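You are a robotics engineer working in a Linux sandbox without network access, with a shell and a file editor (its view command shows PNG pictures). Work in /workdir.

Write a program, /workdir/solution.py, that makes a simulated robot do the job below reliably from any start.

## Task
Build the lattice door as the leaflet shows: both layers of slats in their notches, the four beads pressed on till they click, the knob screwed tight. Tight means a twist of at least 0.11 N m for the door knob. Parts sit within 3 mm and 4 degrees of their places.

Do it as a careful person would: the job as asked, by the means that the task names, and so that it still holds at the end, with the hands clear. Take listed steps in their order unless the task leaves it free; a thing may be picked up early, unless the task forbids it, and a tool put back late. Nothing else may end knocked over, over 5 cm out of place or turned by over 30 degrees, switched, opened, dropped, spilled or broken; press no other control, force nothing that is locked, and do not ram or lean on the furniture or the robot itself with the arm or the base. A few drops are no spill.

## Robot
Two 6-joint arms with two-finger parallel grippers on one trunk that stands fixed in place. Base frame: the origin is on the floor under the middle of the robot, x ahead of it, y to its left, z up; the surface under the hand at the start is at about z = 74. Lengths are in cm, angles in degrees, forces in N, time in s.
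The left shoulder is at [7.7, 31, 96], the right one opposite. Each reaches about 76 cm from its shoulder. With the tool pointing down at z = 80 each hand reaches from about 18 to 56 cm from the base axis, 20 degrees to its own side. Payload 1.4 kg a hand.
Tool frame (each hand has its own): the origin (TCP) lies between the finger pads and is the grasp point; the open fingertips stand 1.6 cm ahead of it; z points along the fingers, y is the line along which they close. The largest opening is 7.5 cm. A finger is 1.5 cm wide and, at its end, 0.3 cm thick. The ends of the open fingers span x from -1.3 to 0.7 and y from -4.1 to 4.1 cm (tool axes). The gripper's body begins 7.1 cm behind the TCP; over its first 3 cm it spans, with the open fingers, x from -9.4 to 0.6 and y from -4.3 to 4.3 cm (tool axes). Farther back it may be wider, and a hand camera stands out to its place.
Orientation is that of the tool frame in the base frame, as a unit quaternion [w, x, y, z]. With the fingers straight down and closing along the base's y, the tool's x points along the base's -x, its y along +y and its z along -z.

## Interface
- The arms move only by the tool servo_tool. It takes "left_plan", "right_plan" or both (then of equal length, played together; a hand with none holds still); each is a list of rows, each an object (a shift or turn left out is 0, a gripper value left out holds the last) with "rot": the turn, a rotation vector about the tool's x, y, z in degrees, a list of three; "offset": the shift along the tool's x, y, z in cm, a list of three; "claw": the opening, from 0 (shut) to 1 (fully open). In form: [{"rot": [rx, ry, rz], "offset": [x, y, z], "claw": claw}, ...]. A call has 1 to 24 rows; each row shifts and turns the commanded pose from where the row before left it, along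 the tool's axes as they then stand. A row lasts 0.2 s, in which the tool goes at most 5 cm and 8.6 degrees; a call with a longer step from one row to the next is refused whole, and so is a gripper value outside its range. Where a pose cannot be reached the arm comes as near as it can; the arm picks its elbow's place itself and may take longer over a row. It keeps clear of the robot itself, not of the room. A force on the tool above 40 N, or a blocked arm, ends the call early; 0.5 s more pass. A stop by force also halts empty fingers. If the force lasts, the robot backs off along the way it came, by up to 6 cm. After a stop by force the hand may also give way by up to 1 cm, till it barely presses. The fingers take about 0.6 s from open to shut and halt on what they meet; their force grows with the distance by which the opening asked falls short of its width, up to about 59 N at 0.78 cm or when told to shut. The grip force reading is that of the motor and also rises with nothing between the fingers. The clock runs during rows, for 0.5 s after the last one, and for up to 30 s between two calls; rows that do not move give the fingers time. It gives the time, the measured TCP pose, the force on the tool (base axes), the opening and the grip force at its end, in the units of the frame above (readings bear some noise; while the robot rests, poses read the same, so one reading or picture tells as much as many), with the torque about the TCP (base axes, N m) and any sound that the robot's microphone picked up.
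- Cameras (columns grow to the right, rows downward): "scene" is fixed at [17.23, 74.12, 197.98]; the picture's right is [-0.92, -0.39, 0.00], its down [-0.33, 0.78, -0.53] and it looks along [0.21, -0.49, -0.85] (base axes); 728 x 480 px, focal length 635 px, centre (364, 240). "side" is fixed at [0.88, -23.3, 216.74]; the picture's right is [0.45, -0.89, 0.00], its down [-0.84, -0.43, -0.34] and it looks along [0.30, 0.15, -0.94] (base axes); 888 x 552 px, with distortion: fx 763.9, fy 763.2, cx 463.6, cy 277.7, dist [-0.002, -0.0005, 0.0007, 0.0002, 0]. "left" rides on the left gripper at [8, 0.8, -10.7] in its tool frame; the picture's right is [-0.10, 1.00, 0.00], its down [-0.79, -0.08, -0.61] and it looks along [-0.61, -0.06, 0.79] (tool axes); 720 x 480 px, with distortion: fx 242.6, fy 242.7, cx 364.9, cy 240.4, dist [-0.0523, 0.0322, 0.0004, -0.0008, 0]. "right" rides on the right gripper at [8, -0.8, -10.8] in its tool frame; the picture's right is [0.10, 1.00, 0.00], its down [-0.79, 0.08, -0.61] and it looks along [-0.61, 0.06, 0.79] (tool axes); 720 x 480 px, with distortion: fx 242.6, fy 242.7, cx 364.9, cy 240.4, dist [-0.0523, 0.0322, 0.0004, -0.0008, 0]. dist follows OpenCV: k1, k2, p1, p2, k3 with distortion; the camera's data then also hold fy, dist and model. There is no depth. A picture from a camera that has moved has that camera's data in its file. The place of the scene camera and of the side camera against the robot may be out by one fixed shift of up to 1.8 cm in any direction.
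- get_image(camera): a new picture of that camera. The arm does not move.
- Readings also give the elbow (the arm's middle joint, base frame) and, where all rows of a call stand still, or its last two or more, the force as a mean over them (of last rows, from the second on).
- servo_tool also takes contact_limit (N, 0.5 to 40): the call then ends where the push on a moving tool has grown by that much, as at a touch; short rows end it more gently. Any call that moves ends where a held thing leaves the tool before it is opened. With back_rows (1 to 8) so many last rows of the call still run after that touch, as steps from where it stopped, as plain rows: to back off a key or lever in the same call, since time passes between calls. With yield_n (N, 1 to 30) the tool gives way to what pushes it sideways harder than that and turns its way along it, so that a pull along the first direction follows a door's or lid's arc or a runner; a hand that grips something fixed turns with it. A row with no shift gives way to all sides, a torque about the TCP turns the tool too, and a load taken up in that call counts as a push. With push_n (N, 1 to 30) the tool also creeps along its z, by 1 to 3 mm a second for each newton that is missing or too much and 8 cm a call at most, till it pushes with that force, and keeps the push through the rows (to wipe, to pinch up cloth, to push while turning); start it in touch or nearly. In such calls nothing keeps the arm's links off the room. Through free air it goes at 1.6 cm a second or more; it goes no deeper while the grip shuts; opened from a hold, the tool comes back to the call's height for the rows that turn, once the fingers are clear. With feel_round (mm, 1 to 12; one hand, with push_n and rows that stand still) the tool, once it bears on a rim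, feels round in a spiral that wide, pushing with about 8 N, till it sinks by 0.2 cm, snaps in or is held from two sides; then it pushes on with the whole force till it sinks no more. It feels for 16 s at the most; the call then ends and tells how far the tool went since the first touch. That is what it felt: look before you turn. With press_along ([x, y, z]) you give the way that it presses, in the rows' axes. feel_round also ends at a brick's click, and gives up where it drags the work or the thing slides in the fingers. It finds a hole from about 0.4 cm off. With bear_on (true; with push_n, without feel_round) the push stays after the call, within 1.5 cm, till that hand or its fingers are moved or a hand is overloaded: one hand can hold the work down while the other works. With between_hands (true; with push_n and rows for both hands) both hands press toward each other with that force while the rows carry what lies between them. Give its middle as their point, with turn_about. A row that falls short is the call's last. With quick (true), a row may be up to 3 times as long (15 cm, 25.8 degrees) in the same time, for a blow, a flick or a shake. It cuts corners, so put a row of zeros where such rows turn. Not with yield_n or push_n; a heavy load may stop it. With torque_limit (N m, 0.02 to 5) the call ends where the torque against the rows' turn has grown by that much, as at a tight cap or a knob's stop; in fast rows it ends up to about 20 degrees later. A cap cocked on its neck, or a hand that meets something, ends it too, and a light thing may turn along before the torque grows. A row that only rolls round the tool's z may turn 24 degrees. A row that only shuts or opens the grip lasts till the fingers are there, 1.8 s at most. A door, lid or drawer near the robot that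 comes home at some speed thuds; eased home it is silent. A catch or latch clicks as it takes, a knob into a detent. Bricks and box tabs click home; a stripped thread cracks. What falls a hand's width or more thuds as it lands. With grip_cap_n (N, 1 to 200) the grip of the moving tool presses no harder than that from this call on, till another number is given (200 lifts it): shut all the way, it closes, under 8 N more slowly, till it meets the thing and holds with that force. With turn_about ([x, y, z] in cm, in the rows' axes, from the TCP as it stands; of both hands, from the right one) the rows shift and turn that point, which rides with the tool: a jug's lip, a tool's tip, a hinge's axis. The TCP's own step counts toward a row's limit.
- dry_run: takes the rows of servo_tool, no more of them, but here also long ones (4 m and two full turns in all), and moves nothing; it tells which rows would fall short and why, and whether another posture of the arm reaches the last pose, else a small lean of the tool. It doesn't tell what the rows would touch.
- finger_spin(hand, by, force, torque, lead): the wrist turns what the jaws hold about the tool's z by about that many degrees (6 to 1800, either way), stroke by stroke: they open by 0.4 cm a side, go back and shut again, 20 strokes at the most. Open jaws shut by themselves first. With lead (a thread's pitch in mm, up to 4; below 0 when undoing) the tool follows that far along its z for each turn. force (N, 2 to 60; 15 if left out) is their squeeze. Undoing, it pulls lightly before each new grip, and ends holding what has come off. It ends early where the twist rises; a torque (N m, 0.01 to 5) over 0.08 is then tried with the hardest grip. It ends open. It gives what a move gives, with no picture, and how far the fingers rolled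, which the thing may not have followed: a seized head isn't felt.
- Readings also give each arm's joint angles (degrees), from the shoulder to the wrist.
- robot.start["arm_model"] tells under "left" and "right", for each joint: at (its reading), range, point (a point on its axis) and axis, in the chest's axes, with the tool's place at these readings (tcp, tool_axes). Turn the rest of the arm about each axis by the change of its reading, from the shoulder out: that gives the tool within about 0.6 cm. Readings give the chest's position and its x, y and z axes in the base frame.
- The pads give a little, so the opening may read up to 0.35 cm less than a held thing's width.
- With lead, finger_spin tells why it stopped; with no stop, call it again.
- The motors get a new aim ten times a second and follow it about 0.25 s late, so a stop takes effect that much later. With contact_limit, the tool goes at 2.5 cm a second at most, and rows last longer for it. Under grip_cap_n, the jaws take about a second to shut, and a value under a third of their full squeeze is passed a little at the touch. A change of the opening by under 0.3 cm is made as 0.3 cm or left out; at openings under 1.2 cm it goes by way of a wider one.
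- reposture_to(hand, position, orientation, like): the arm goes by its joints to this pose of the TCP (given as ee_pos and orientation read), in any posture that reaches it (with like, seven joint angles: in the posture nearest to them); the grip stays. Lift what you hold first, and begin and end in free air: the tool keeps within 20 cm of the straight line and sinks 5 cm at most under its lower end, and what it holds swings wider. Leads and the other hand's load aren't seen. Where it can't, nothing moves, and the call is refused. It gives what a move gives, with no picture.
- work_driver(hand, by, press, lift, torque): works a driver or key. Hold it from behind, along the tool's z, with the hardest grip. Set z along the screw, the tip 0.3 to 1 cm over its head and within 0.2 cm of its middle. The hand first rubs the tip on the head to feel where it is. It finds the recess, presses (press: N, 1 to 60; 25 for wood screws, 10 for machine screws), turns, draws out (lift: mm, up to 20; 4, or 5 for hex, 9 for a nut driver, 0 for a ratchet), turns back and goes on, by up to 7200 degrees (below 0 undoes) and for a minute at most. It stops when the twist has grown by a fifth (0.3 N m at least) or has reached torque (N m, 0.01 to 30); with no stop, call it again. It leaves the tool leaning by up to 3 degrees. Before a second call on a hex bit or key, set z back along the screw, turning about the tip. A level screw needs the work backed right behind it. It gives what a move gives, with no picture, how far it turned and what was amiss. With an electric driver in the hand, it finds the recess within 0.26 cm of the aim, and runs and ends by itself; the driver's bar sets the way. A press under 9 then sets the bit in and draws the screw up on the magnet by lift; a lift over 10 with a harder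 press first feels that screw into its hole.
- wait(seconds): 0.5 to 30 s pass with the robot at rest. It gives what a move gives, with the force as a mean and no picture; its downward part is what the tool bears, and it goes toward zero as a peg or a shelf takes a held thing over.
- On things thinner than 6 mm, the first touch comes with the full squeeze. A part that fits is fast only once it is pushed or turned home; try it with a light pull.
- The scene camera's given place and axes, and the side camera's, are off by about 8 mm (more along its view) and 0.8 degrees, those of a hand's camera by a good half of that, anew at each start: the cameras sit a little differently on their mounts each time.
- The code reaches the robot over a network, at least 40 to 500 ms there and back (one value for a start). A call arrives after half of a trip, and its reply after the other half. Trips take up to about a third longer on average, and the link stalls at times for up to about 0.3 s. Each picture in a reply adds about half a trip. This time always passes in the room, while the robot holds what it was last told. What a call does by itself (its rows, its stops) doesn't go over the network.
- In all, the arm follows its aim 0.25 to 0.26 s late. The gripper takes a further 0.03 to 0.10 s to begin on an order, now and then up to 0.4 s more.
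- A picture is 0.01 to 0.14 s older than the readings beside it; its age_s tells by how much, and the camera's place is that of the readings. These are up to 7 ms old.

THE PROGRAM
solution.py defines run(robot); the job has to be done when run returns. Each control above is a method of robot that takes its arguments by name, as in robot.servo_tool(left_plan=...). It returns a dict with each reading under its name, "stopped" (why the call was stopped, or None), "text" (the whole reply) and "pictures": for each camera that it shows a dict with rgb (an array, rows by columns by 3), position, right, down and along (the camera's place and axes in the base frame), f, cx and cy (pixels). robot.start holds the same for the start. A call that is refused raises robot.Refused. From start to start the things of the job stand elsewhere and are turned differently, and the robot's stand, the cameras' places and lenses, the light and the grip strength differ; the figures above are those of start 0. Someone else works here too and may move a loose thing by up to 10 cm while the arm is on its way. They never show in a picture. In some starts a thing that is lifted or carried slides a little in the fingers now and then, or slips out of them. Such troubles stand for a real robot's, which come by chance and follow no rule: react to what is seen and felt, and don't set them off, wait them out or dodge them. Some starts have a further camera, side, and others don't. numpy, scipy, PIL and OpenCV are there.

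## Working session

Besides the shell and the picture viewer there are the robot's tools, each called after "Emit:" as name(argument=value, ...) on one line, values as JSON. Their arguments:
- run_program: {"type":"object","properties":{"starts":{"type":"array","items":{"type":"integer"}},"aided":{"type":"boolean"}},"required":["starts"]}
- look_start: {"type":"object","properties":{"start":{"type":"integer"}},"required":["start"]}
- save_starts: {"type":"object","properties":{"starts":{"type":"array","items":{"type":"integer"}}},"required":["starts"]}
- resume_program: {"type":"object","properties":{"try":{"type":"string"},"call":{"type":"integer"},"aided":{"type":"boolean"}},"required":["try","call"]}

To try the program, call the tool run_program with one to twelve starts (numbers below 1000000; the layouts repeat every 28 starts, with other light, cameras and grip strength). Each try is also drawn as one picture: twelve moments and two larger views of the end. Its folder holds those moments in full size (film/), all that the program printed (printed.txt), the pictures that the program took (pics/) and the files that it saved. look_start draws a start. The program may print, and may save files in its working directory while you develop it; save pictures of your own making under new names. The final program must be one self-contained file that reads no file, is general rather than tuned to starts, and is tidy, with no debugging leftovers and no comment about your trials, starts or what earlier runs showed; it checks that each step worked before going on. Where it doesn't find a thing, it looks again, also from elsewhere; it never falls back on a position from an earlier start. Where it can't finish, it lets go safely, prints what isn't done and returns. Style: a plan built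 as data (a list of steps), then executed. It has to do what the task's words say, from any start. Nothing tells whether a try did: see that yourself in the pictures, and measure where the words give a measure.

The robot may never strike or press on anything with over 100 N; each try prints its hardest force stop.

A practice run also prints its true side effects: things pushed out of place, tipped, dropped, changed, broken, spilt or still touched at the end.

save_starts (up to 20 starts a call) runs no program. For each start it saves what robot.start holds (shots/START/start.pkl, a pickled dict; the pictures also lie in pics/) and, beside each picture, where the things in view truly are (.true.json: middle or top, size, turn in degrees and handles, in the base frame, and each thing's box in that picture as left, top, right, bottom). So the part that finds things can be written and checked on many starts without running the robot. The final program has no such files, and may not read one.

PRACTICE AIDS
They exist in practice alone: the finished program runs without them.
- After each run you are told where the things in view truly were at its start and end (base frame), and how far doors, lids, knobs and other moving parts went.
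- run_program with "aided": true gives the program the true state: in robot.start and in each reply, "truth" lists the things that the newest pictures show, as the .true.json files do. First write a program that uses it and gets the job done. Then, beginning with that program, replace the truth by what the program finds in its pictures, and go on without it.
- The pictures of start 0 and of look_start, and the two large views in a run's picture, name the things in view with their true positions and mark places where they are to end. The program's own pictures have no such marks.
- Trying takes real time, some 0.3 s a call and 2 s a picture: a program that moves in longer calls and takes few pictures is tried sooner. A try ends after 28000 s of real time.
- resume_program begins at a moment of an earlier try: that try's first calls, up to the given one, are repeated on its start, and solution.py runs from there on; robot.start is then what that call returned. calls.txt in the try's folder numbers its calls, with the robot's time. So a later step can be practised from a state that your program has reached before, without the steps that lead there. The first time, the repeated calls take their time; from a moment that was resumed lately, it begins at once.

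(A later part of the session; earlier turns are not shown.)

```bash
cd /workdir; ls; ls src exp tools; cat build.sh; wc -l src/*.py; cat src/p0_geometry.py src/dev.py src/p1_arm.py
```

```text
__pycache__
build.sh
exp
pics
runs
shots
solution.py
src
src_old1
start0
tools
v
exp:
base0.py
e1.py
e10.py
e11.py
e12.py
e13.py
e2.py
e3.py
e4.py
e5.py
e6.py
e7.py
e8.py
e9.py
kin.py

src:
dev.py
p0_geometry.py
p1_arm.py
p2_view.py
p3_door.py
p4_table.py
p5_reach.py
p6_job.py
p7_steps.py

tools:
a1.py
f1.py
f2.py
f3.py
f4.py
fing.py
fm.py
g.py
k1.py
k2.py
k3.py
l1.py
l2.py
lay.py
lay2.py
m1.py
m2.py
mont.py
off.py
r1.py
t0.py
t1.py
t10.py
t11.py
t12.py
t13.py
t14.py
t15.py
t16.py
t17.py
t18.py
t19.py
t2.py
t20.py
t3.py
t4.py
t5.py
t6.py
t7.py
t8.py
t9.py
tab.py
#!/bin/sh
cd /workdir; cat src/p0_geometry.py src/dev.py src/p[1-8]*.py $1 > solution.py; python3 -m py_compile solution.py && wc -l solution.py
   46 src/dev.py
  129 src/p0_geometry.py
  126 src/p1_arm.py
  151 src/p2_view.py
  212 src/p3_door.py
  173 src/p4_table.py
  262 src/p5_reach.py
  242 src/p6_job.py
  207 src/p7_steps.py
 1548 total
"""Builds the lattice door: two layers of slats, four beads and the knob.

The hand cameras do the measuring. The door frame serves as the target that
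calibrates both arms, and every part is fitted by its edges on the table, in the
fingers and in its place. Lengths are in cm, angles in degrees, poses 4 x 4.
"""
from collections import namedtuple
from functools import cached_property, partial

import cv2
import numpy as np
from numpy.linalg import inv, norm
from scipy.optimize import least_squares, linear_sum_assignment, minimize
from scipy.spatial.transform import Rotation

TABLE = 74.0


class Trouble(Exception):
    """A step did not work out."""


# ---------------------------------------------------------------- poses

def pose(shift=(0, 0, 0), turn=(0, 0, 0)):
    """The pose with this shift and rotation vector; both may be stacks."""
    shift, turn = np.broadcast_arrays(np.array(shift, float), np.array(turn, float))
    result = np.zeros(shift.shape[:-1] + (4, 4))
    turns = Rotation.from_rotvec(np.radians(turn.reshape(-1, 3)))
    result[..., :3, :3] = turns.as_matrix().reshape(shift.shape + (3,))
    result[..., :3, 3] = shift
    result[..., 3, 3] = 1
    return result


def vec(x, y, z):
    return np.stack(np.broadcast_arrays(x, y, z), -1).astype(float)


def flat(x, y, z, yaw):
    return pose(vec(x, y, z), vec(0, 0, yaw))


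def raised(poses, height):
    return pose((0, 0, height)) @ poses


def nudge(six):
    return pose(six[..., :3], six[..., 3:])


def twist(m):
    """Shift and rotation vector of a pose, the inverse of nudge."""
    turn = Rotation.from_matrix(m[..., :3, :3]).as_rotvec()
    return np.concatenate([m[..., :3, 3], np.degrees(turn)], -1)


def apply(m, points):
    shift = m[:3, 3] if m.ndim == 2 else m[..., None, :3, 3]
    return np.asarray(points, float) @ np.swapaxes(m[..., :3, :3], -1, -2) + shift


def yaw_of(m):
    return np.degrees(np.arctan2(m[..., 1, 0], m[..., 0, 0]))


def wrap(angle, period=360):
    return (angle + period / 2) % period - period / 2


def unit(v):
    return v / norm(v, axis=-1, keepdims=True)


def grid(*axes):
    """Every combination of the axes' values, one flat array an axis."""
    return [a.ravel() for a in np.meshgrid(*axes, indexing="ij")]


DOWN = pose(turn=(0, 180, 0))


def hand_pose(x, y, z, yaw, lean=0, bank=0):
    """Fingers down; at yaw 0, lean points them toward +x and bank toward +y."""
    return flat(x, y, z, yaw) @ pose(turn=vec(bank, 0, 0)) @ pose(turn=vec(0, 180 - np.array(lean), 0))


# ---------------------------------------------------------------- kinematics

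UPPER_ARM, FOREARM, WRIST, ELBOW_BEND = 26.40, 25.23, 7.4, 13.78
WRIST_TO_TCP = np.array([4.42, 0, 16.63])
JOINT_LOW = np.array([-148, -88, 2, -88, 2, -118])
JOINT_HIGH = np.array([173, 118, 175, 88, 178, 118])


def shoulder(side):
    """The first joint's place; side is 1 for the left arm and -1 for the right."""
    return np.array([6.0, 30.0 * side, 96.0])


def forward(side, q):
    links = [((0, 0, 0), (0, 0, -side), 0), ((2, 0, 0), (0, 1, 0), 0),
             ((0, 0, UPPER_ARM), (0, 1, 0), -ELBOW_BEND), ((0, 0, FOREARM), (0, 1, 0), ELBOW_BEND),
             ((0, 0, WRIST), (-side, 0, 0), -90), ((0, 0, 0), (0, 0, -side), 0)]
    m = pose(shoulder(side))
    for i, (offset, axis, zero) in enumerate(links):
        m = m @ pose(offset, (q[..., i, None] + zero) * np.array(axis))
    return m @ pose(WRIST_TO_TCP)


def inverse(side, m):
    """The joint angles for tool poses, and how far the arm could still stretch."""
    along = m[..., :3, 2]
    wrist = m[..., :3, 3] - m[..., :3, :3] @ WRIST_TO_TCP - shoulder(side)
    azimuth = np.arctan2(wrist[..., 1], wrist[..., 0])
    out, across = vec(np.cos(azimuth), np.sin(azimuth), 0), vec(-np.sin(azimuth), np.cos(azimuth), 0)
    swing = np.arcsin(np.clip((along * across).sum(-1), -1, 1))
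    pitch = np.arctan2((along * out).sum(-1), along[..., 2]) % (2 * np.pi)
    r = norm(wrist[..., :2], axis=-1) - 2 - WRIST * np.sin(pitch)
    h = wrist[..., 2] - WRIST * np.cos(pitch)
    span = np.hypot(r, h)
    bend = np.arccos(np.clip((span ** 2 - UPPER_ARM ** 2 - FOREARM ** 2) / (2 * UPPER_ARM * FOREARM), -1, 1))
    lift = np.arctan2(r, h) - np.arctan2(FOREARM * np.sin(bend), UPPER_ARM + FOREARM * np.cos(bend))
    hinge = unit(np.cross(along, across))
    roll = np.arctan2((m[..., :3, 1] * hinge).sum(-1), (m[..., :3, 1] * np.cross(hinge, along)).sum(-1))
    q = np.stack([-side * azimuth, lift, bend, pitch - lift - bend, side * swing, -side * roll], -1)
    return np.degrees(q) + [0, 0, ELBOW_BEND, -ELBOW_BEND, 90, 0], UPPER_ARM + FOREARM - span


import pickle, builtins, time as _time, traceback
np.set_printoptions(precision=2,suppress=True,linewidth=220)
_lf=[None]
def trace(*a):
    if _lf[0] is None:_lf[0]=open('log.txt','w')
    builtins.print(*[('%.2f'%x if isinstance(x,float) else x) for x in a],file=_lf[0],flush=True)
def remark(reply):
    keys=('time_s','left_','right_','chest','truth')
    t=[l for l in reply['text'].split('\n') if l.strip() and not l.startswith(keys) and 'joints allow' not in l]
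    return ' | '.join(t)[:400]
_n=[0];TRUTH=[None]
def keep(view):
    _n[0]+=1;view.number=_n[0]
    d={k:v for k,v in view.__dict__.items() if k not in('arm','rgb')}
    d.update(name=view.arm.name,errors=view.arm.errors.copy(),truth=view.arm.reply.get('truth'),held=view.arm.held and (tuple(view.arm.held[0]),view.arm.held[1]))
    with open('views.pkl','ab') as f: pickle.dump(d,f)
    trace('view',_n[0],view.arm.name)
def truth(job,arm,place):
    arm.follow([]);T=arm.reply.get('truth')
    if not T:return
    f=[t for t in T if t['name']=='door frame']
    if not f:return
    f=f[0];F=flat(*f['centre'][:2],74,f['yaw'])@pose((-.35,0,0))@place.pose
    c=[t for t in T if place.kind.name in t['name']]
    if not c:return
    t=min(c,key=lambda t:norm(t['centre']-F[:3,3]))
    trace('TRUTH',place.name,apply(inv(F),t['centre'])-[0,0,place.kind.size[2]/2],'yaw',float(wrap(t['yaw']-yaw_of(F),90)),'tilt',t['tilt'],'z',t['foot_top_z'],'frame',f['centre'],f['yaw'])
def checkpoint(job,name):
    d=dict(held=[a.held and (tuple(a.held[0]),a.held[1]) for a in job.arms],doubt=[a.aim_doubt for a in job.arms],errors=[a.errors for a in job.arms],aims=[a.aim for a in job.arms],door=job.door.pose,filled=len(job.door.filled),
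           table={k:v for k,v in job.table.__dict__.items() if k!='parts'},parts=[(tuple(p.kind),p.pose) for p in job.table.parts])
    pickle.dump(d,open(f'cp_{name}.pkl','wb'));trace('CHECKPOINT',name,'call',CALLS[0],'t',max(a.reply['time_s'] for a in job.arms))
def restore(job,path):
    d=pickle.load(open(path,'rb'))
    for a,e,m in zip(job.arms,d['errors'],d['aims']):a.errors=e;a.aim=m
    for a,h,u in zip(job.arms,d.get('held',[None]*2),d.get('doubt',[0,0])):a.held=h and Load(Kind(*h[0]),h[1]);a.aim_doubt=u
    job.door.pose=d['door'];[job.door.add(p) for p in PLACES[:d['filled']]]
    job.table=Table.__new__(Table);job.table.__dict__.update(d['table']);job.table.parts=[Part(Kind(*k),p) for k,p in d['parts']]
CALLS=[0]
class Counted:
    def __init__(s,r):s.r=r;s.start=r.start;s.Refused=r.Refused
    def __getattr__(s,n):
        def f(**k):
            CALLS[0]+=1;return getattr(s.r,n)(**k)
        return f


# ---------------------------------------------------------------- arms

MAX_OPENING = 7.5
TIP = 1.6
# A finger's outline in tool axes: z, thickness, and x of its back edge.
FINGER = np.array([(1.2, 0.37, -0.92), (0.2, 0.53, -1.81), (-0.2, 0.59, -2.06), (-0.8, 0.70, -2.43),
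                   (-1.2, 0.81, -2.68), (-3.2, 1.64, -3.93), (-5.2, 2.5, -5.2)])
FINGER_FRONT = 0.55
MOUNT = {"left": pose((7.98, 0.78, -10.72), (-28.46, -31.35, 91.77)),
         "right": pose((7.98, -0.78, -10.80), (-30.55, -27.72, 81.09))}
# The calibration: six joint zeros, the camera's mount, two wrist sags, the shoulder's two tilts and its shift.
USUAL_ERRORS = np.array([0.1, 0.9, 0.15, 0.2] + [0.0] * 8 + [0.7, 0.5, 0.0, -1.0, 0.17, 0.0, 0.09])
ERROR_SPREAD = np.array([0.5, 0.3, 0.3] + [2.2] * 3 + [0.4] * 6 + [0.2] * 2 + [0.25] * 2 + [0.15] * 3)
# The joints at which the fingertips are where they are read, whatever the joints' zeros.
HOME = inverse(1, hand_pose(38, 30, 90, 0))[0]


class Arm:
    """One arm. Its goals and its tool are true poses; its aim is what the motors are told."""

    def __init__(self, robot, name):
        self.robot, self.name = robot, name
        self.side = 1 if name == "left" else -1
        self.errors = USUAL_ERRORS
        self.held = None
        self.read(robot.start)
        self.aim, self.aim_doubt = self.reading, 0.0

    def read(self, reply):
        self.reply = reply
        w, x, y, z = reply[self.name + "_orientation"]
        self.reading = pose(reply[self.name + "_ee_pos"], np.degrees(Rotation.from_quat([x, y, z, w]).as_rotvec()))
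        self.q = inverse(self.side, self.reading)[0]
        self.width = reply[self.name + "_width"]

    def joint_errors(self, q, errors):
        result = np.zeros(q.shape) + errors[:6]
        result[..., 3] += errors[12] * np.sin(np.radians(q[..., 1:4].sum(-1)))
        result[..., 4] += errors[13] * np.cos(np.radians(q[..., 4]))
        return result

    def footing(self, errors):
        usual, actual = forward(self.side, HOME + [USUAL_ERRORS[:6], errors[:6]])[:, :3, 3]
        return pose(shoulder(self.side) + errors[16:] + usual - actual, (*errors[14:16], 0)) @ pose(-shoulder(self.side))

    def tool_at(self, q, errors=None):
        errors = self.errors if errors is None else errors
        return self.footing(errors) @ forward(self.side, q + self.joint_errors(q, errors))

    def joints_for(self, goals):
        """The joints' readings at these true poses, and how far the arm could still stretch."""
        q, slack = inverse(self.side, inv(self.footing(self.errors)) @ goals)
        return q - self.joint_errors(q - self.joint_errors(q, self.errors), self.errors), slack

    def mount(self, errors=None):
        return nudge((self.errors if errors is None else errors)[6:12]) @ MOUNT[self.name]

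    @property
    def tool(self):
        return self.tool_at(self.q)

    @property
    def goal(self):
        return self.tool_at(inverse(self.side, self.aim)[0])

    def steps(self, goals, speed):
        """Rows that lead through the goals, each with the aim that it ends at."""
        aim, steps = self.aim, []
        for goal in goals:
            end = forward(self.side, self.joints_for(goal)[0])
            change = twist(inv(aim) @ end)
            count = int(max(norm(change[:3]) / speed, norm(change[3:]) / min(8, 2 + 2 * speed))) + 1
            shift = (end[:3, 3] - aim[:3, 3]) / count
            for _ in range(count):
                offset = aim[:3, :3].T @ shift
                aim = aim @ pose(offset, change[3:] / count)
                steps.append(({"offset": offset.tolist(), "rot": (change[3:] / count).tolist()}, aim))
        return steps

    def follow(self, goals, speed=3.5, rest=1, opening=None, **options):
        """Moves through the goals at speed cm a row. Returns why it stopped early, or None."""
        steps = self.steps(goals, speed)
        steps += [({"offset": [0, 0, 0]}, steps[-1][1] if steps else self.aim)] * rest
        claw = {} if opening is None else {"claw": float(np.clip(opening / MAX_OPENING, 0, 1))}
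        for first in range(0, len(steps), 24):
            part = steps[first:first + 24]
            reply = self.robot.servo_tool(**{self.name + "_plan": [dict(row, **claw) for row, _ in part]}, **options)
            self.read(reply)
            self.aim = part[-1][1]
            trace(self.name, "t %.0f" % reply["time_s"], "at", self.tool[:3, 3], "lag", self.reading[:3, 3] - self.aim[:3, 3], twist(inv(self.aim) @ self.reading)[3:], "w", self.width, remark(reply))
            if reply["stopped"] or "fell short" in reply["text"]:
                self.lose_aim()
                return reply["stopped"] or "the arm fell short"
        return None

    def move(self, goals, **options):
        reason = self.follow(goals, **options)
        if reason:
            raise Trouble(reason)

    def grip(self, opening):
        self.follow([], opening=opening)

    def lose_aim(self):
        """Notes that the robot itself has changed the aim."""
        self.aim, self.aim_doubt = self.reading, 1.0

    def recover_aim(self):
        """In free air, draws a doubtful aim toward the reading, less each time."""
        lag = twist(inv(self.aim) @ self.reading)
        if norm(lag[:3]) > 1:
            self.aim_doubt = 1.0
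        self.aim = self.aim @ nudge(self.aim_doubt * lag)
        self.aim_doubt = max(0.6 * self.aim_doubt, min(self.aim_doubt, 0.15))

    def call(self, control, **arguments):
        """Runs one of the robot's own controls, which leaves the aim somewhere else. Returns its text."""
        self.read(getattr(self.robot, control)(**arguments))
        self.lose_aim()
        trace(self.name, "t %.0f" % self.reply["time_s"], control, self.tool[:3, 3], "w", self.width, self.reply[self.name + "_ft_force"], remark(self.reply))
        return self.reply["text"]

    def heard(self, *sounds):
        return any(sound in line for line in self.reply["text"].splitlines() if "heard" in line for sound in sounds)
```

```bash
cd /workdir; cat src/p2_view.py src/p3_door.py
```

```text
# ---------------------------------------------------------------- pictures

Fit = namedtuple("Fit", "pose score points matched")


def finger_edges(opening):
    z = np.arange(1.2, -3.3, -0.2)
    thick, back = (np.interp(-z, -FINGER[:, 0], FINGER[:, i]) for i in (1, 2))
    lines = [line * [1, side, 1] for side in (1, -1)
             for line in (vec(FINGER_FRONT, opening / 2 + thick, z), vec(back, opening / 2, z),
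                          vec(np.linspace(-0.4, 0.25, 5), opening / 2, TIP))]
    return np.vstack(lines), unit(np.vstack([np.gradient(line, axis=0) for line in lines]))


def corners(size, bottom=0.0):
    """The corners of a box that stands on its origin."""
    length, width, height = size
    return vec(*grid([-length / 2, length / 2], [-width / 2, width / 2], [bottom, height]))


class View:
    """A picture of a hand camera, with the arm's joints at that moment."""

    def __init__(self, arm):
        picture = arm.robot.get_image(camera=arm.name)["pictures"][arm.name]
        self.arm, self.q, self.opening = arm, arm.q, arm.width
        self.rgb = picture["rgb"]
        self.focal = np.array([picture["f"], picture.get("fy", picture["f"])])
        self.centre = np.array([picture["cx"], picture["cy"]])
        self.dist = picture.get("dist", np.zeros(5))
        keep(self)

    @property
    def tool(self):
        return self.arm.tool_at(self.q)

    @property
    def camera(self):
        return self.tool @ self.arm.mount()

    def project(self, points):
        """Pixels of points given in the camera's axes."""
        x, y = (points[..., i] / np.maximum(points[..., 2], 0.5) for i in (0, 1))
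        k1, k2, p1, p2, k3 = self.dist
        r = x * x + y * y
        gain = 1 + r * (k1 + r * (k2 + r * k3))
        ideal = np.stack([x * gain + 2 * p1 * x * y + p2 * (r + 2 * x * x),
                          y * gain + 2 * p2 * x * y + p1 * (r + 2 * y * y)], -1)
        return ideal * self.focal + self.centre

    def mask(self, solids, margin=4):
        """The pixels that these convex solids cover, each given by points in the base frame."""
        covered = np.zeros(self.rgb.shape[:2], np.uint8)
        to_camera, share = inv(self.camera), np.linspace(0, 1, 25)[:, None, None, None]
        for solid in solids:
            points = apply(to_camera, solid)
            points = (share * points[:, None] + (1 - share) * points[None]).reshape(-1, 3)
            points = points[points[:, 2] > 0.4 * norm(points, axis=1)]
            if len(points):
                cv2.fillConvexPoly(covered, cv2.convexHull(self.project(points).round().astype(np.int32)), 1)
        return cv2.dilate(covered, np.ones((2 * margin + 1,) * 2)) > 0

    def body_mask(self, margin=4):
        body = vec(*grid([-9.4, 1.2], [-4.6, 4.6], [-6.6, -14]))
        knuckles = vec(*grid([-6, 0.9], np.array([-1, 1]) * (self.opening / 2 + 2.7), [-5.2, -7.5]))
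        return self.mask([apply(self.tool, solid) for solid in (body, knuckles)], margin)

    def gripper_mask(self, margin=4):
        outline = np.vstack([(TIP, 0.35, -0.6), FINGER])
        finger = np.array([(x, self.opening / 2 + y, z) for z, thick, back in outline
                           for x in (back, FINGER_FRONT) for y in (0, thick)])
        halves = [part * [1, side, 1] for side in (1, -1) for part in (finger[:20], finger[16:])]
        return self.mask([apply(self.tool, solid) for solid in halves], margin) | self.body_mask(margin)

    def in_sight(self, points, hidden):
        """Pixels of points in the camera's axes, and which of them the picture shows."""
        pixels = self.project(points)
        height, width = hidden.shape
        seen = (points[..., 2] > 1) & (pixels > 3).all(-1) & (pixels < (width - 4, height - 4)).all(-1)
        column, row = pixels[seen].astype(int).T
        seen[seen] = ~hidden[row, column]
        return pixels, seen

    def shows(self, points):
        return self.in_sight(apply(inv(self.camera), points), self.gripper_mask())[1].all()

    def sample(self, image, pixels):
        pixels = pixels.astype(np.float32)
        return cv2.remap(image, pixels[..., 0], pixels[..., 1], cv2.INTER_LINEAR, borderMode=cv2.BORDER_REPLICATE)

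    def nearest_edges(self, tone, pixels, along, radius):
        """For each pixel, the offset and the contrast of the likeliest edge across its line."""
        across = along[:, ::-1] * [-1, 1]
        offsets = np.arange(-radius - 1, radius + 1.01, 0.5)
        line = pixels[:, None] + across[:, None] * offsets[:, None]
        profile = sum(self.sample(tone, line + step * along[:, None]) for step in (-1, 0, 1)) / 3
        slope, offsets = profile[:, :-2] - profile[:, 2:], offsets[2:-2]
        slope = norm(slope, axis=2) if tone.ndim == 3 else np.maximum(slope, 0)
        before, middle, after = slope[:, :-2], slope[:, 1:-1], slope[:, 2:]
        merit = middle * (middle >= before) * (middle >= after) * np.exp(-0.5 * (offsets / radius) ** 2)
        best = np.arange(len(pixels)), merit.argmax(1)
        bend = np.minimum(before[best] - 2 * middle[best] + after[best], -1e-6)
        offset = offsets[best[1]] + np.clip(0.25 * (before[best] - after[best]) / bend, -0.5, 0.5)
        return across, offset, middle[best] * (merit[best] > 4)

    def fit(self, edges, guess, spread, radii, hidden, by_colour=False, pivot=(0, 0, 0)):
        """The pose near the guess at which a model's edges lie on the picture's.

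        edges(eye) gives points and directions in the model's axes; spread is the trust in
        the guess along these axes and about them at the pivot, radii the search widths in pixels.
        With by_colour only edges count that have wood on their left and the table on their right.
        """
        tone = 80 * np.clip(self.colours[..., 0], 0.05, 0.55) if by_colour else self.tone
        start, back, change = inv(self.camera) @ guess @ pose(pivot), inv(pose(pivot)), np.zeros(6)
        prior = 1 / np.array(spread, float) ** 2
        for radius in radii:
            model = start @ nudge(change) @ back
            points, directions = edges(inv(model)[:3, 3])
            pixels, seen = self.in_sight(apply(model, points), hidden)
            points, directions, pixels = points[seen], directions[seen], pixels[seen]
            if len(points) < 12:
                return Fit(guess, 0.0, points, np.zeros(len(points), bool))
            along = unit(self.project(apply(model, points + 0.01 * directions)) - pixels)
            across, offset, contrast = self.nearest_edges(tone, pixels, along, radius)
            trust = np.minimum(contrast / 12, 1) ** 2 * min(1, 60 / len(points)) / 0.3 ** 2
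            for _ in range(5):
                trials = start @ nudge(change + np.vstack([np.zeros(6), 0.001 * np.eye(6)])) @ back
                misses = ((self.project(apply(trials, points)) - pixels) * across).sum(-1) - offset
                miss, slopes = misses[0], (misses[1:] - misses[0]) / 0.001
                weighted = slopes * trust / (1 + (miss / (radius / 5 + 0.1)) ** 2)
                change -= np.linalg.solve(weighted @ slopes.T + np.diag(prior), weighted @ miss + prior * change)
        matched = (contrast > 0) & (abs(miss) < 0.8)
        return Fit(self.camera @ start @ nudge(change) @ back, matched.mean(), points, matched)

    @cached_property
    def tone(self):
        return cv2.GaussianBlur((255 * (np.arange(256, dtype=np.float32) / 255) ** 1.3)[self.rgb], (0, 0), 0.6)

    @cached_property
    def colours(self):
        """Redness and brightness of each pixel against the table's, both as logarithms."""
        logs = np.log(cv2.GaussianBlur(self.rgb.astype(np.float32), (0, 0), 0.8) + 4)
        colours = np.dstack([logs[..., 0] - logs[..., 1], logs[..., 0]])
        plane = vec(*grid(np.arange(22, 76, 0.7), np.arange(-55, 55, 0.7), TABLE))
        pixels, seen = self.in_sight(apply(inv(self.camera), plane), self.gripper_mask(12))
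        column, row = pixels[seen].astype(int).T
        found = colours[row, column]
        greenest = found[:, 0] < np.percentile(found[:, 0], 15) + 0.12
        return colours - np.median(found[greenest], axis=0)


# ---------------------------------------------------------------- the door and its parts
# The door's axes: the origin on the table under the window's middle, x toward the hinges.

Kind = namedtuple("Kind", "name size")
LONG_SLAT, MEDIUM_SLAT, SHORT_SLAT = SLATS = [
    Kind(name + " slat", (length, 1.8, 0.9)) for name, length in (("long", 28.6), ("medium", 20.6), ("short", 12.6))]
LONG_BEAD, SHORT_BEAD = BEADS = [Kind("long bead", (22.4, 2.4, 1.0)), Kind("short bead", (17.5, 2.4, 1.0))]
KNOB, LYING_KNOB = KNOBS = [Kind("knob", (2.45, 2.45, 3.3)), Kind("lying knob", (3.3, 2.45, 2.45))]
# The knob's foot, neck and head as heights and radii, and its axes within those of the lying knob.
KNOB_PROFILE = [[(0, 1.03), (1.06, 1.03)], [(1.06, 0.67), (1.41, 0.67)], [(1.41, 0.67), (1.95, 1.21), (2.81, 1.21), (3.3, 0.57)]]
LYING = pose((0.8, 0, 1.225), (0, 84, 0)) @ pose((0, 0, -2.45))

FRAME_SIZE, WINDOW, FRAME_TOP, PIN_TOP = 28.0, 18.0, 2.6, 3.5
NOTCH_PLAY, SLAT_PITCH, BEAD_OFFSET, PIN_OFFSET = 0.07, 4.0, 10.0, 7.1
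STUD = np.array([-12.8, 0, PIN_TOP])
FRAME_BOX = corners((FRAME_SIZE, FRAME_SIZE, FRAME_TOP))


class Place:
    """Where a part belongs in the door (x along it, y away from the door's middle, the origin
    on its underside), and how far from its middle the fingers may hold it there."""

    def __init__(self, name, kind, where, leeway):
        self.name, self.kind, self.pose, self.leeway = name, kind, where, leeway


def slat_layer(name, yaw, floor):
    return [Place(f"{name} {SLATS[abs(row)].name}", SLATS[abs(row)],
                  flat(0, 0, floor, yaw + 180 * (row < 0)) @ pose((0, SLAT_PITCH * abs(row), 0)),
                  SLATS[abs(row)].size[0] / 2 - 5.5) for row in (0, 1, -1, 2, -2)]


def bead_pair(kind, yaw):
    return [Place(kind.name, kind, flat(0, 0, FRAME_TOP, yaw + turn) @ pose((0, BEAD_OFFSET, 0)), 5.0) for turn in (0, 180)]


LOWER_SLATS, UPPER_SLATS = slat_layer("lower", 45, 0.8), slat_layer("upper", 135, 1.7)
LONG_BEADS, SHORT_BEADS = bead_pair(LONG_BEAD, 0), bead_pair(SHORT_BEAD, 90)
KNOB_PLACE = Place("knob", KNOB, flat(*STUD[:2], FRAME_TOP, 0), 1.0)
PLACES = LOWER_SLATS + UPPER_SLATS + LONG_BEADS + SHORT_BEADS + [KNOB_PLACE]


def rim(length, width, step=0.3):
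    """Points round a rectangle, with the rim's direction and its outward normal at each."""
    points, directions = [], []
    ends = vec(np.array([1, 1, -1, -1, 1]) * length / 2, np.array([-1, 1, 1, -1, -1]) * width / 2, 0)
    for a, b in zip(ends, ends[1:]):
        count = int(np.clip(norm(b - a) / step, 10, 60))
        points.append(a + (b - a) * ((np.arange(count) + 0.7) / (count + 0.4))[:, None])
        directions.append(np.tile(unit(b - a), (count, 1)))
    directions = np.vstack(directions)
    return np.vstack(points), directions, np.cross(directions, (0, 0, 1))


def bar_edges(size, eye, outline_only=True):
    """The outline of a slat or bead as seen from the eye, or the rim of its top."""
    points, directions, normals = rim(*size[:2], 0.2)
    at_foot = outline_only & (((eye - points) * normals).sum(1) > 0)
    return points + vec(0, 0, size[2] * ~at_foot), directions


def block_of(place, top):
    """The room that a part takes in its place: pose, length, width and height."""
    return place.pose, place.kind.size[0] + 2 * NOTCH_PLAY, place.kind.size[1] + 2 * NOTCH_PLAY, top


class Door:
    """The frame with the parts that are in it so far, as a relief of blocks."""

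    def __init__(self):
        self.pose, self.filled = None, []
        self.blocks = ([(np.eye(4), FRAME_SIZE, FRAME_SIZE, FRAME_TOP)]
                       + [block_of(place, place.pose[2, 3]) for place in UPPER_SLATS + LOWER_SLATS]
                       + [(np.eye(4), WINDOW, WINDOW, 0)])
        self.steps = [self.steps_round(block) for block in self.blocks]

    @property
    def solid(self):
        return apply(self.pose, FRAME_BOX)

    def axis_toward(self, direction):
        """The direction along the frame's rails that is nearest to this one."""
        axes = (self.pose @ flat(0, 0, 0, [0, 90, 180, 270]))[:, :3, 0]
        return axes[(axes @ direction).argmax()]

    def add(self, place):
        self.filled.append(place)
        self.blocks.append(block_of(place, place.pose[2, 3] + place.kind.size[2]))

    def steps_round(self, block):
        """The relief's steps along a block's rim: feet, directions with the higher side on their
        left, heights, whether they rise from the table and whether they lie within the frame."""
        where, length, width, _ = block
        line, along, out = rim(length, width, 0.25)
        line, along, out = apply(where, line) * [1, 1, 0], along @ where[:3, :3].T, out @ where[:3, :3].T
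        levels = np.array([[self.height(line + side * out + step * along) for step in (-0.13, 0, 0.13)] for side in (-0.01, 0.01)])
        high, low = levels[:, 1].max(0), levels[:, 1].min(0)
        chosen = (np.ptp(levels, axis=1) == 0).all(0) & (high > low + 0.1)
        along *= np.sign(levels[0, 1] - levels[1, 1])[:, None]
        return [a[chosen] for a in (line, along, high, low == 0, np.full(len(line), length != FRAME_SIZE))]

    def height(self, points):
        heights = np.zeros(points.shape[:-1])
        for block, length, width, top in self.blocks:
            local = abs((points[..., :2] - block[:2, 3]) @ block[:2, :2])
            heights[(local[..., 0] < length / 2) & (local[..., 1] < width / 2)] = top
        return heights

    def open_to(self, eye, points):
        """Which of these points the door does not hide from the eye."""
        rays = eye - points
        share = np.linspace(0.02, 1, 16)[:, None] * (PIN_TOP + 0.2 - points[:, 2]) / rays[:, 2]
        way = points + share[..., None] * rays
        return (self.height(way) <= way[..., 2]).all(0)

    def edges(self, eye, outline_only=False):
        feet, directions, tops, on_table, inner = map(np.concatenate, zip(*self.steps))
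        facing = ((eye - feet) * np.cross(directions, (0, 0, 1))).sum(1) > 0
        on_table &= ~(inner & bool(self.filled))
        at_foot = on_table & facing
        at_top = on_table & ~facing if outline_only else inner | ~facing
        points = np.vstack([feet[at_foot], (feet + vec(0, 0, tops))[at_top]])
        directions = np.vstack([directions[at_foot], directions[at_top]])
        seen = self.open_to(eye, points)
        return points[seen], directions[seen]

    def fit(self, view, guess, covered=()):
        """The door's pose in a picture, sought ever wider round the guess till it fits."""
        hidden = view.gripper_mask() | view.mask(covered)
        outline, fits = partial(self.edges, outline_only=True), []
        for doubt in range(3):
            start = guess
            if doubt > 1:
                start = view.fit(outline, start, [1.5] * 3 + [3] * 3, (36, 24, 16, 10), hidden, by_colour=True).pose
            if doubt > 0:
                start = view.fit(outline, start, [0.5] * 3 + [1] * 3, (14, 9, 6), hidden).pose
            fits.append(view.fit(self.edges, start, [0.3] * 3 + [0.5] * 3, (6, 4, 3, 2), hidden))
            if fits[-1].score > 0.76:
                break
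        return max(fits, key=lambda fit: fit.score)

    def search(self, view):
        """The best fit of the door anywhere in a picture, whichever way round it lies."""
        cell = 0.5
        xs, ys = np.arange(10, 90, cell), np.arange(-50, 50, cell)
        plane = vec(xs[:, None], ys[None], TABLE + FRAME_TOP / 2)
        pixels, seen = view.in_sight(apply(inv(view.camera), plane), view.gripper_mask(10))
        wood = view.sample(np.clip(view.colours[..., 0] / 0.2 - 1, -1, 1), pixels) * seen
        offsets = np.arange(-44, 45) * cell
        best = []
        for yaw in range(0, 90, 6):
            distance = abs(apply(flat(0, 0, 0, -yaw), vec(offsets[:, None], offsets[None], 0))).max(-1)
            zones = [distance < WINDOW / 2 - 0.5, distance < FRAME_SIZE / 2 + 0.5, distance < FRAME_SIZE / 2 + 2.5]
            pattern = np.select(zones, [0.18 * min(len(self.filled), 10) - 1.5, 1, -1])
            match = cv2.filter2D(wood, -1, pattern, borderType=cv2.BORDER_CONSTANT)
            row, column = np.unravel_index(match.argmax(), match.shape)
            best.append((match.max(), xs[row], ys[column], yaw))
        _, x, y, yaw = max(best)
        return self.fit(view, flat(x, y, TABLE, yaw))

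    def stud_sign(self, view, guess):
        """How much less red than the wood round it the spot is where the steel stud should be."""
        angles = np.radians(np.arange(0, 360, 30))
        spots = np.vstack([STUD - vec(0, 0, np.linspace(0.1, 0.7, 4)), vec(STUD[0] + np.cos(angles), np.sin(angles) * 1.6, FRAME_TOP)])
        pixels, seen = view.in_sight(apply(inv(view.camera) @ guess, spots), view.gripper_mask())
        redness = view.sample(view.colours[..., 0], pixels[None])[0]
        return (np.median(redness[4:]) - redness[:4].mean()) * seen.all()


def is_door(fit):
    return fit.score > 0.6 and len(fit.points) > 80


def locate_fingers(view):
    """Where the middle between the open fingers lies in the camera's axes, or None."""
    fit = view.fit(lambda eye: finger_edges(view.opening), view.tool, [0.5] * 6, (16, 10, 6, 3, 2), np.zeros(view.rgb.shape[:2], bool))
    return (inv(view.camera) @ fit.pose)[:3, 3] if fit.score > 0.75 else None


def calibrate(arms, sightings, fingers, door_pose):
    """Fits the arms' errors to the door as their cameras saw it. Returns its pose and the misfits in cm.

    sightings holds (arm, joints, the door in the camera's axes), fingers (arm, the TCP in these axes).
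    """
    count = len(ERROR_SPREAD)

    def misfits(x):
        door = inv(flat(x[-3], x[-2], TABLE, x[-1]))
        views, rest = [], []
        for index, arm in enumerate(arms):
            errors = x[index * count:(index + 1) * count]
            own = [(q, seen) for other, q, seen in sightings if other is arm]
            if own:
                q, seen = map(np.array, zip(*own))
                views.append(twist(door @ arm.tool_at(q, errors) @ arm.mount(errors) @ seen))
            tips = [tip for other, tip in fingers if other is arm]
            if tips:
                rest.append(apply(arm.mount(errors), np.median(tips, axis=0)) / 0.04)
            rest.append((errors - USUAL_ERRORS) / ERROR_SPREAD)
        return np.vstack(views), np.concatenate(rest)

    def residuals(x):
        views, rest = misfits(x)
        return np.concatenate([(views / ([0.09] * 3 + [0.17] * 3)).ravel(), rest])

    start = np.concatenate([arm.errors for arm in arms] + [door_pose[:2, 3], [yaw_of(door_pose)]])
    x = least_squares(residuals, start, loss="soft_l1", f_scale=2, max_nfev=30).x
    for index, arm in enumerate(arms):
        arm.errors = x[index * count:(index + 1) * count]
    return flat(x[-3], x[-2], TABLE, x[-1]), norm(misfits(x)[0][:, :3], axis=1)
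```

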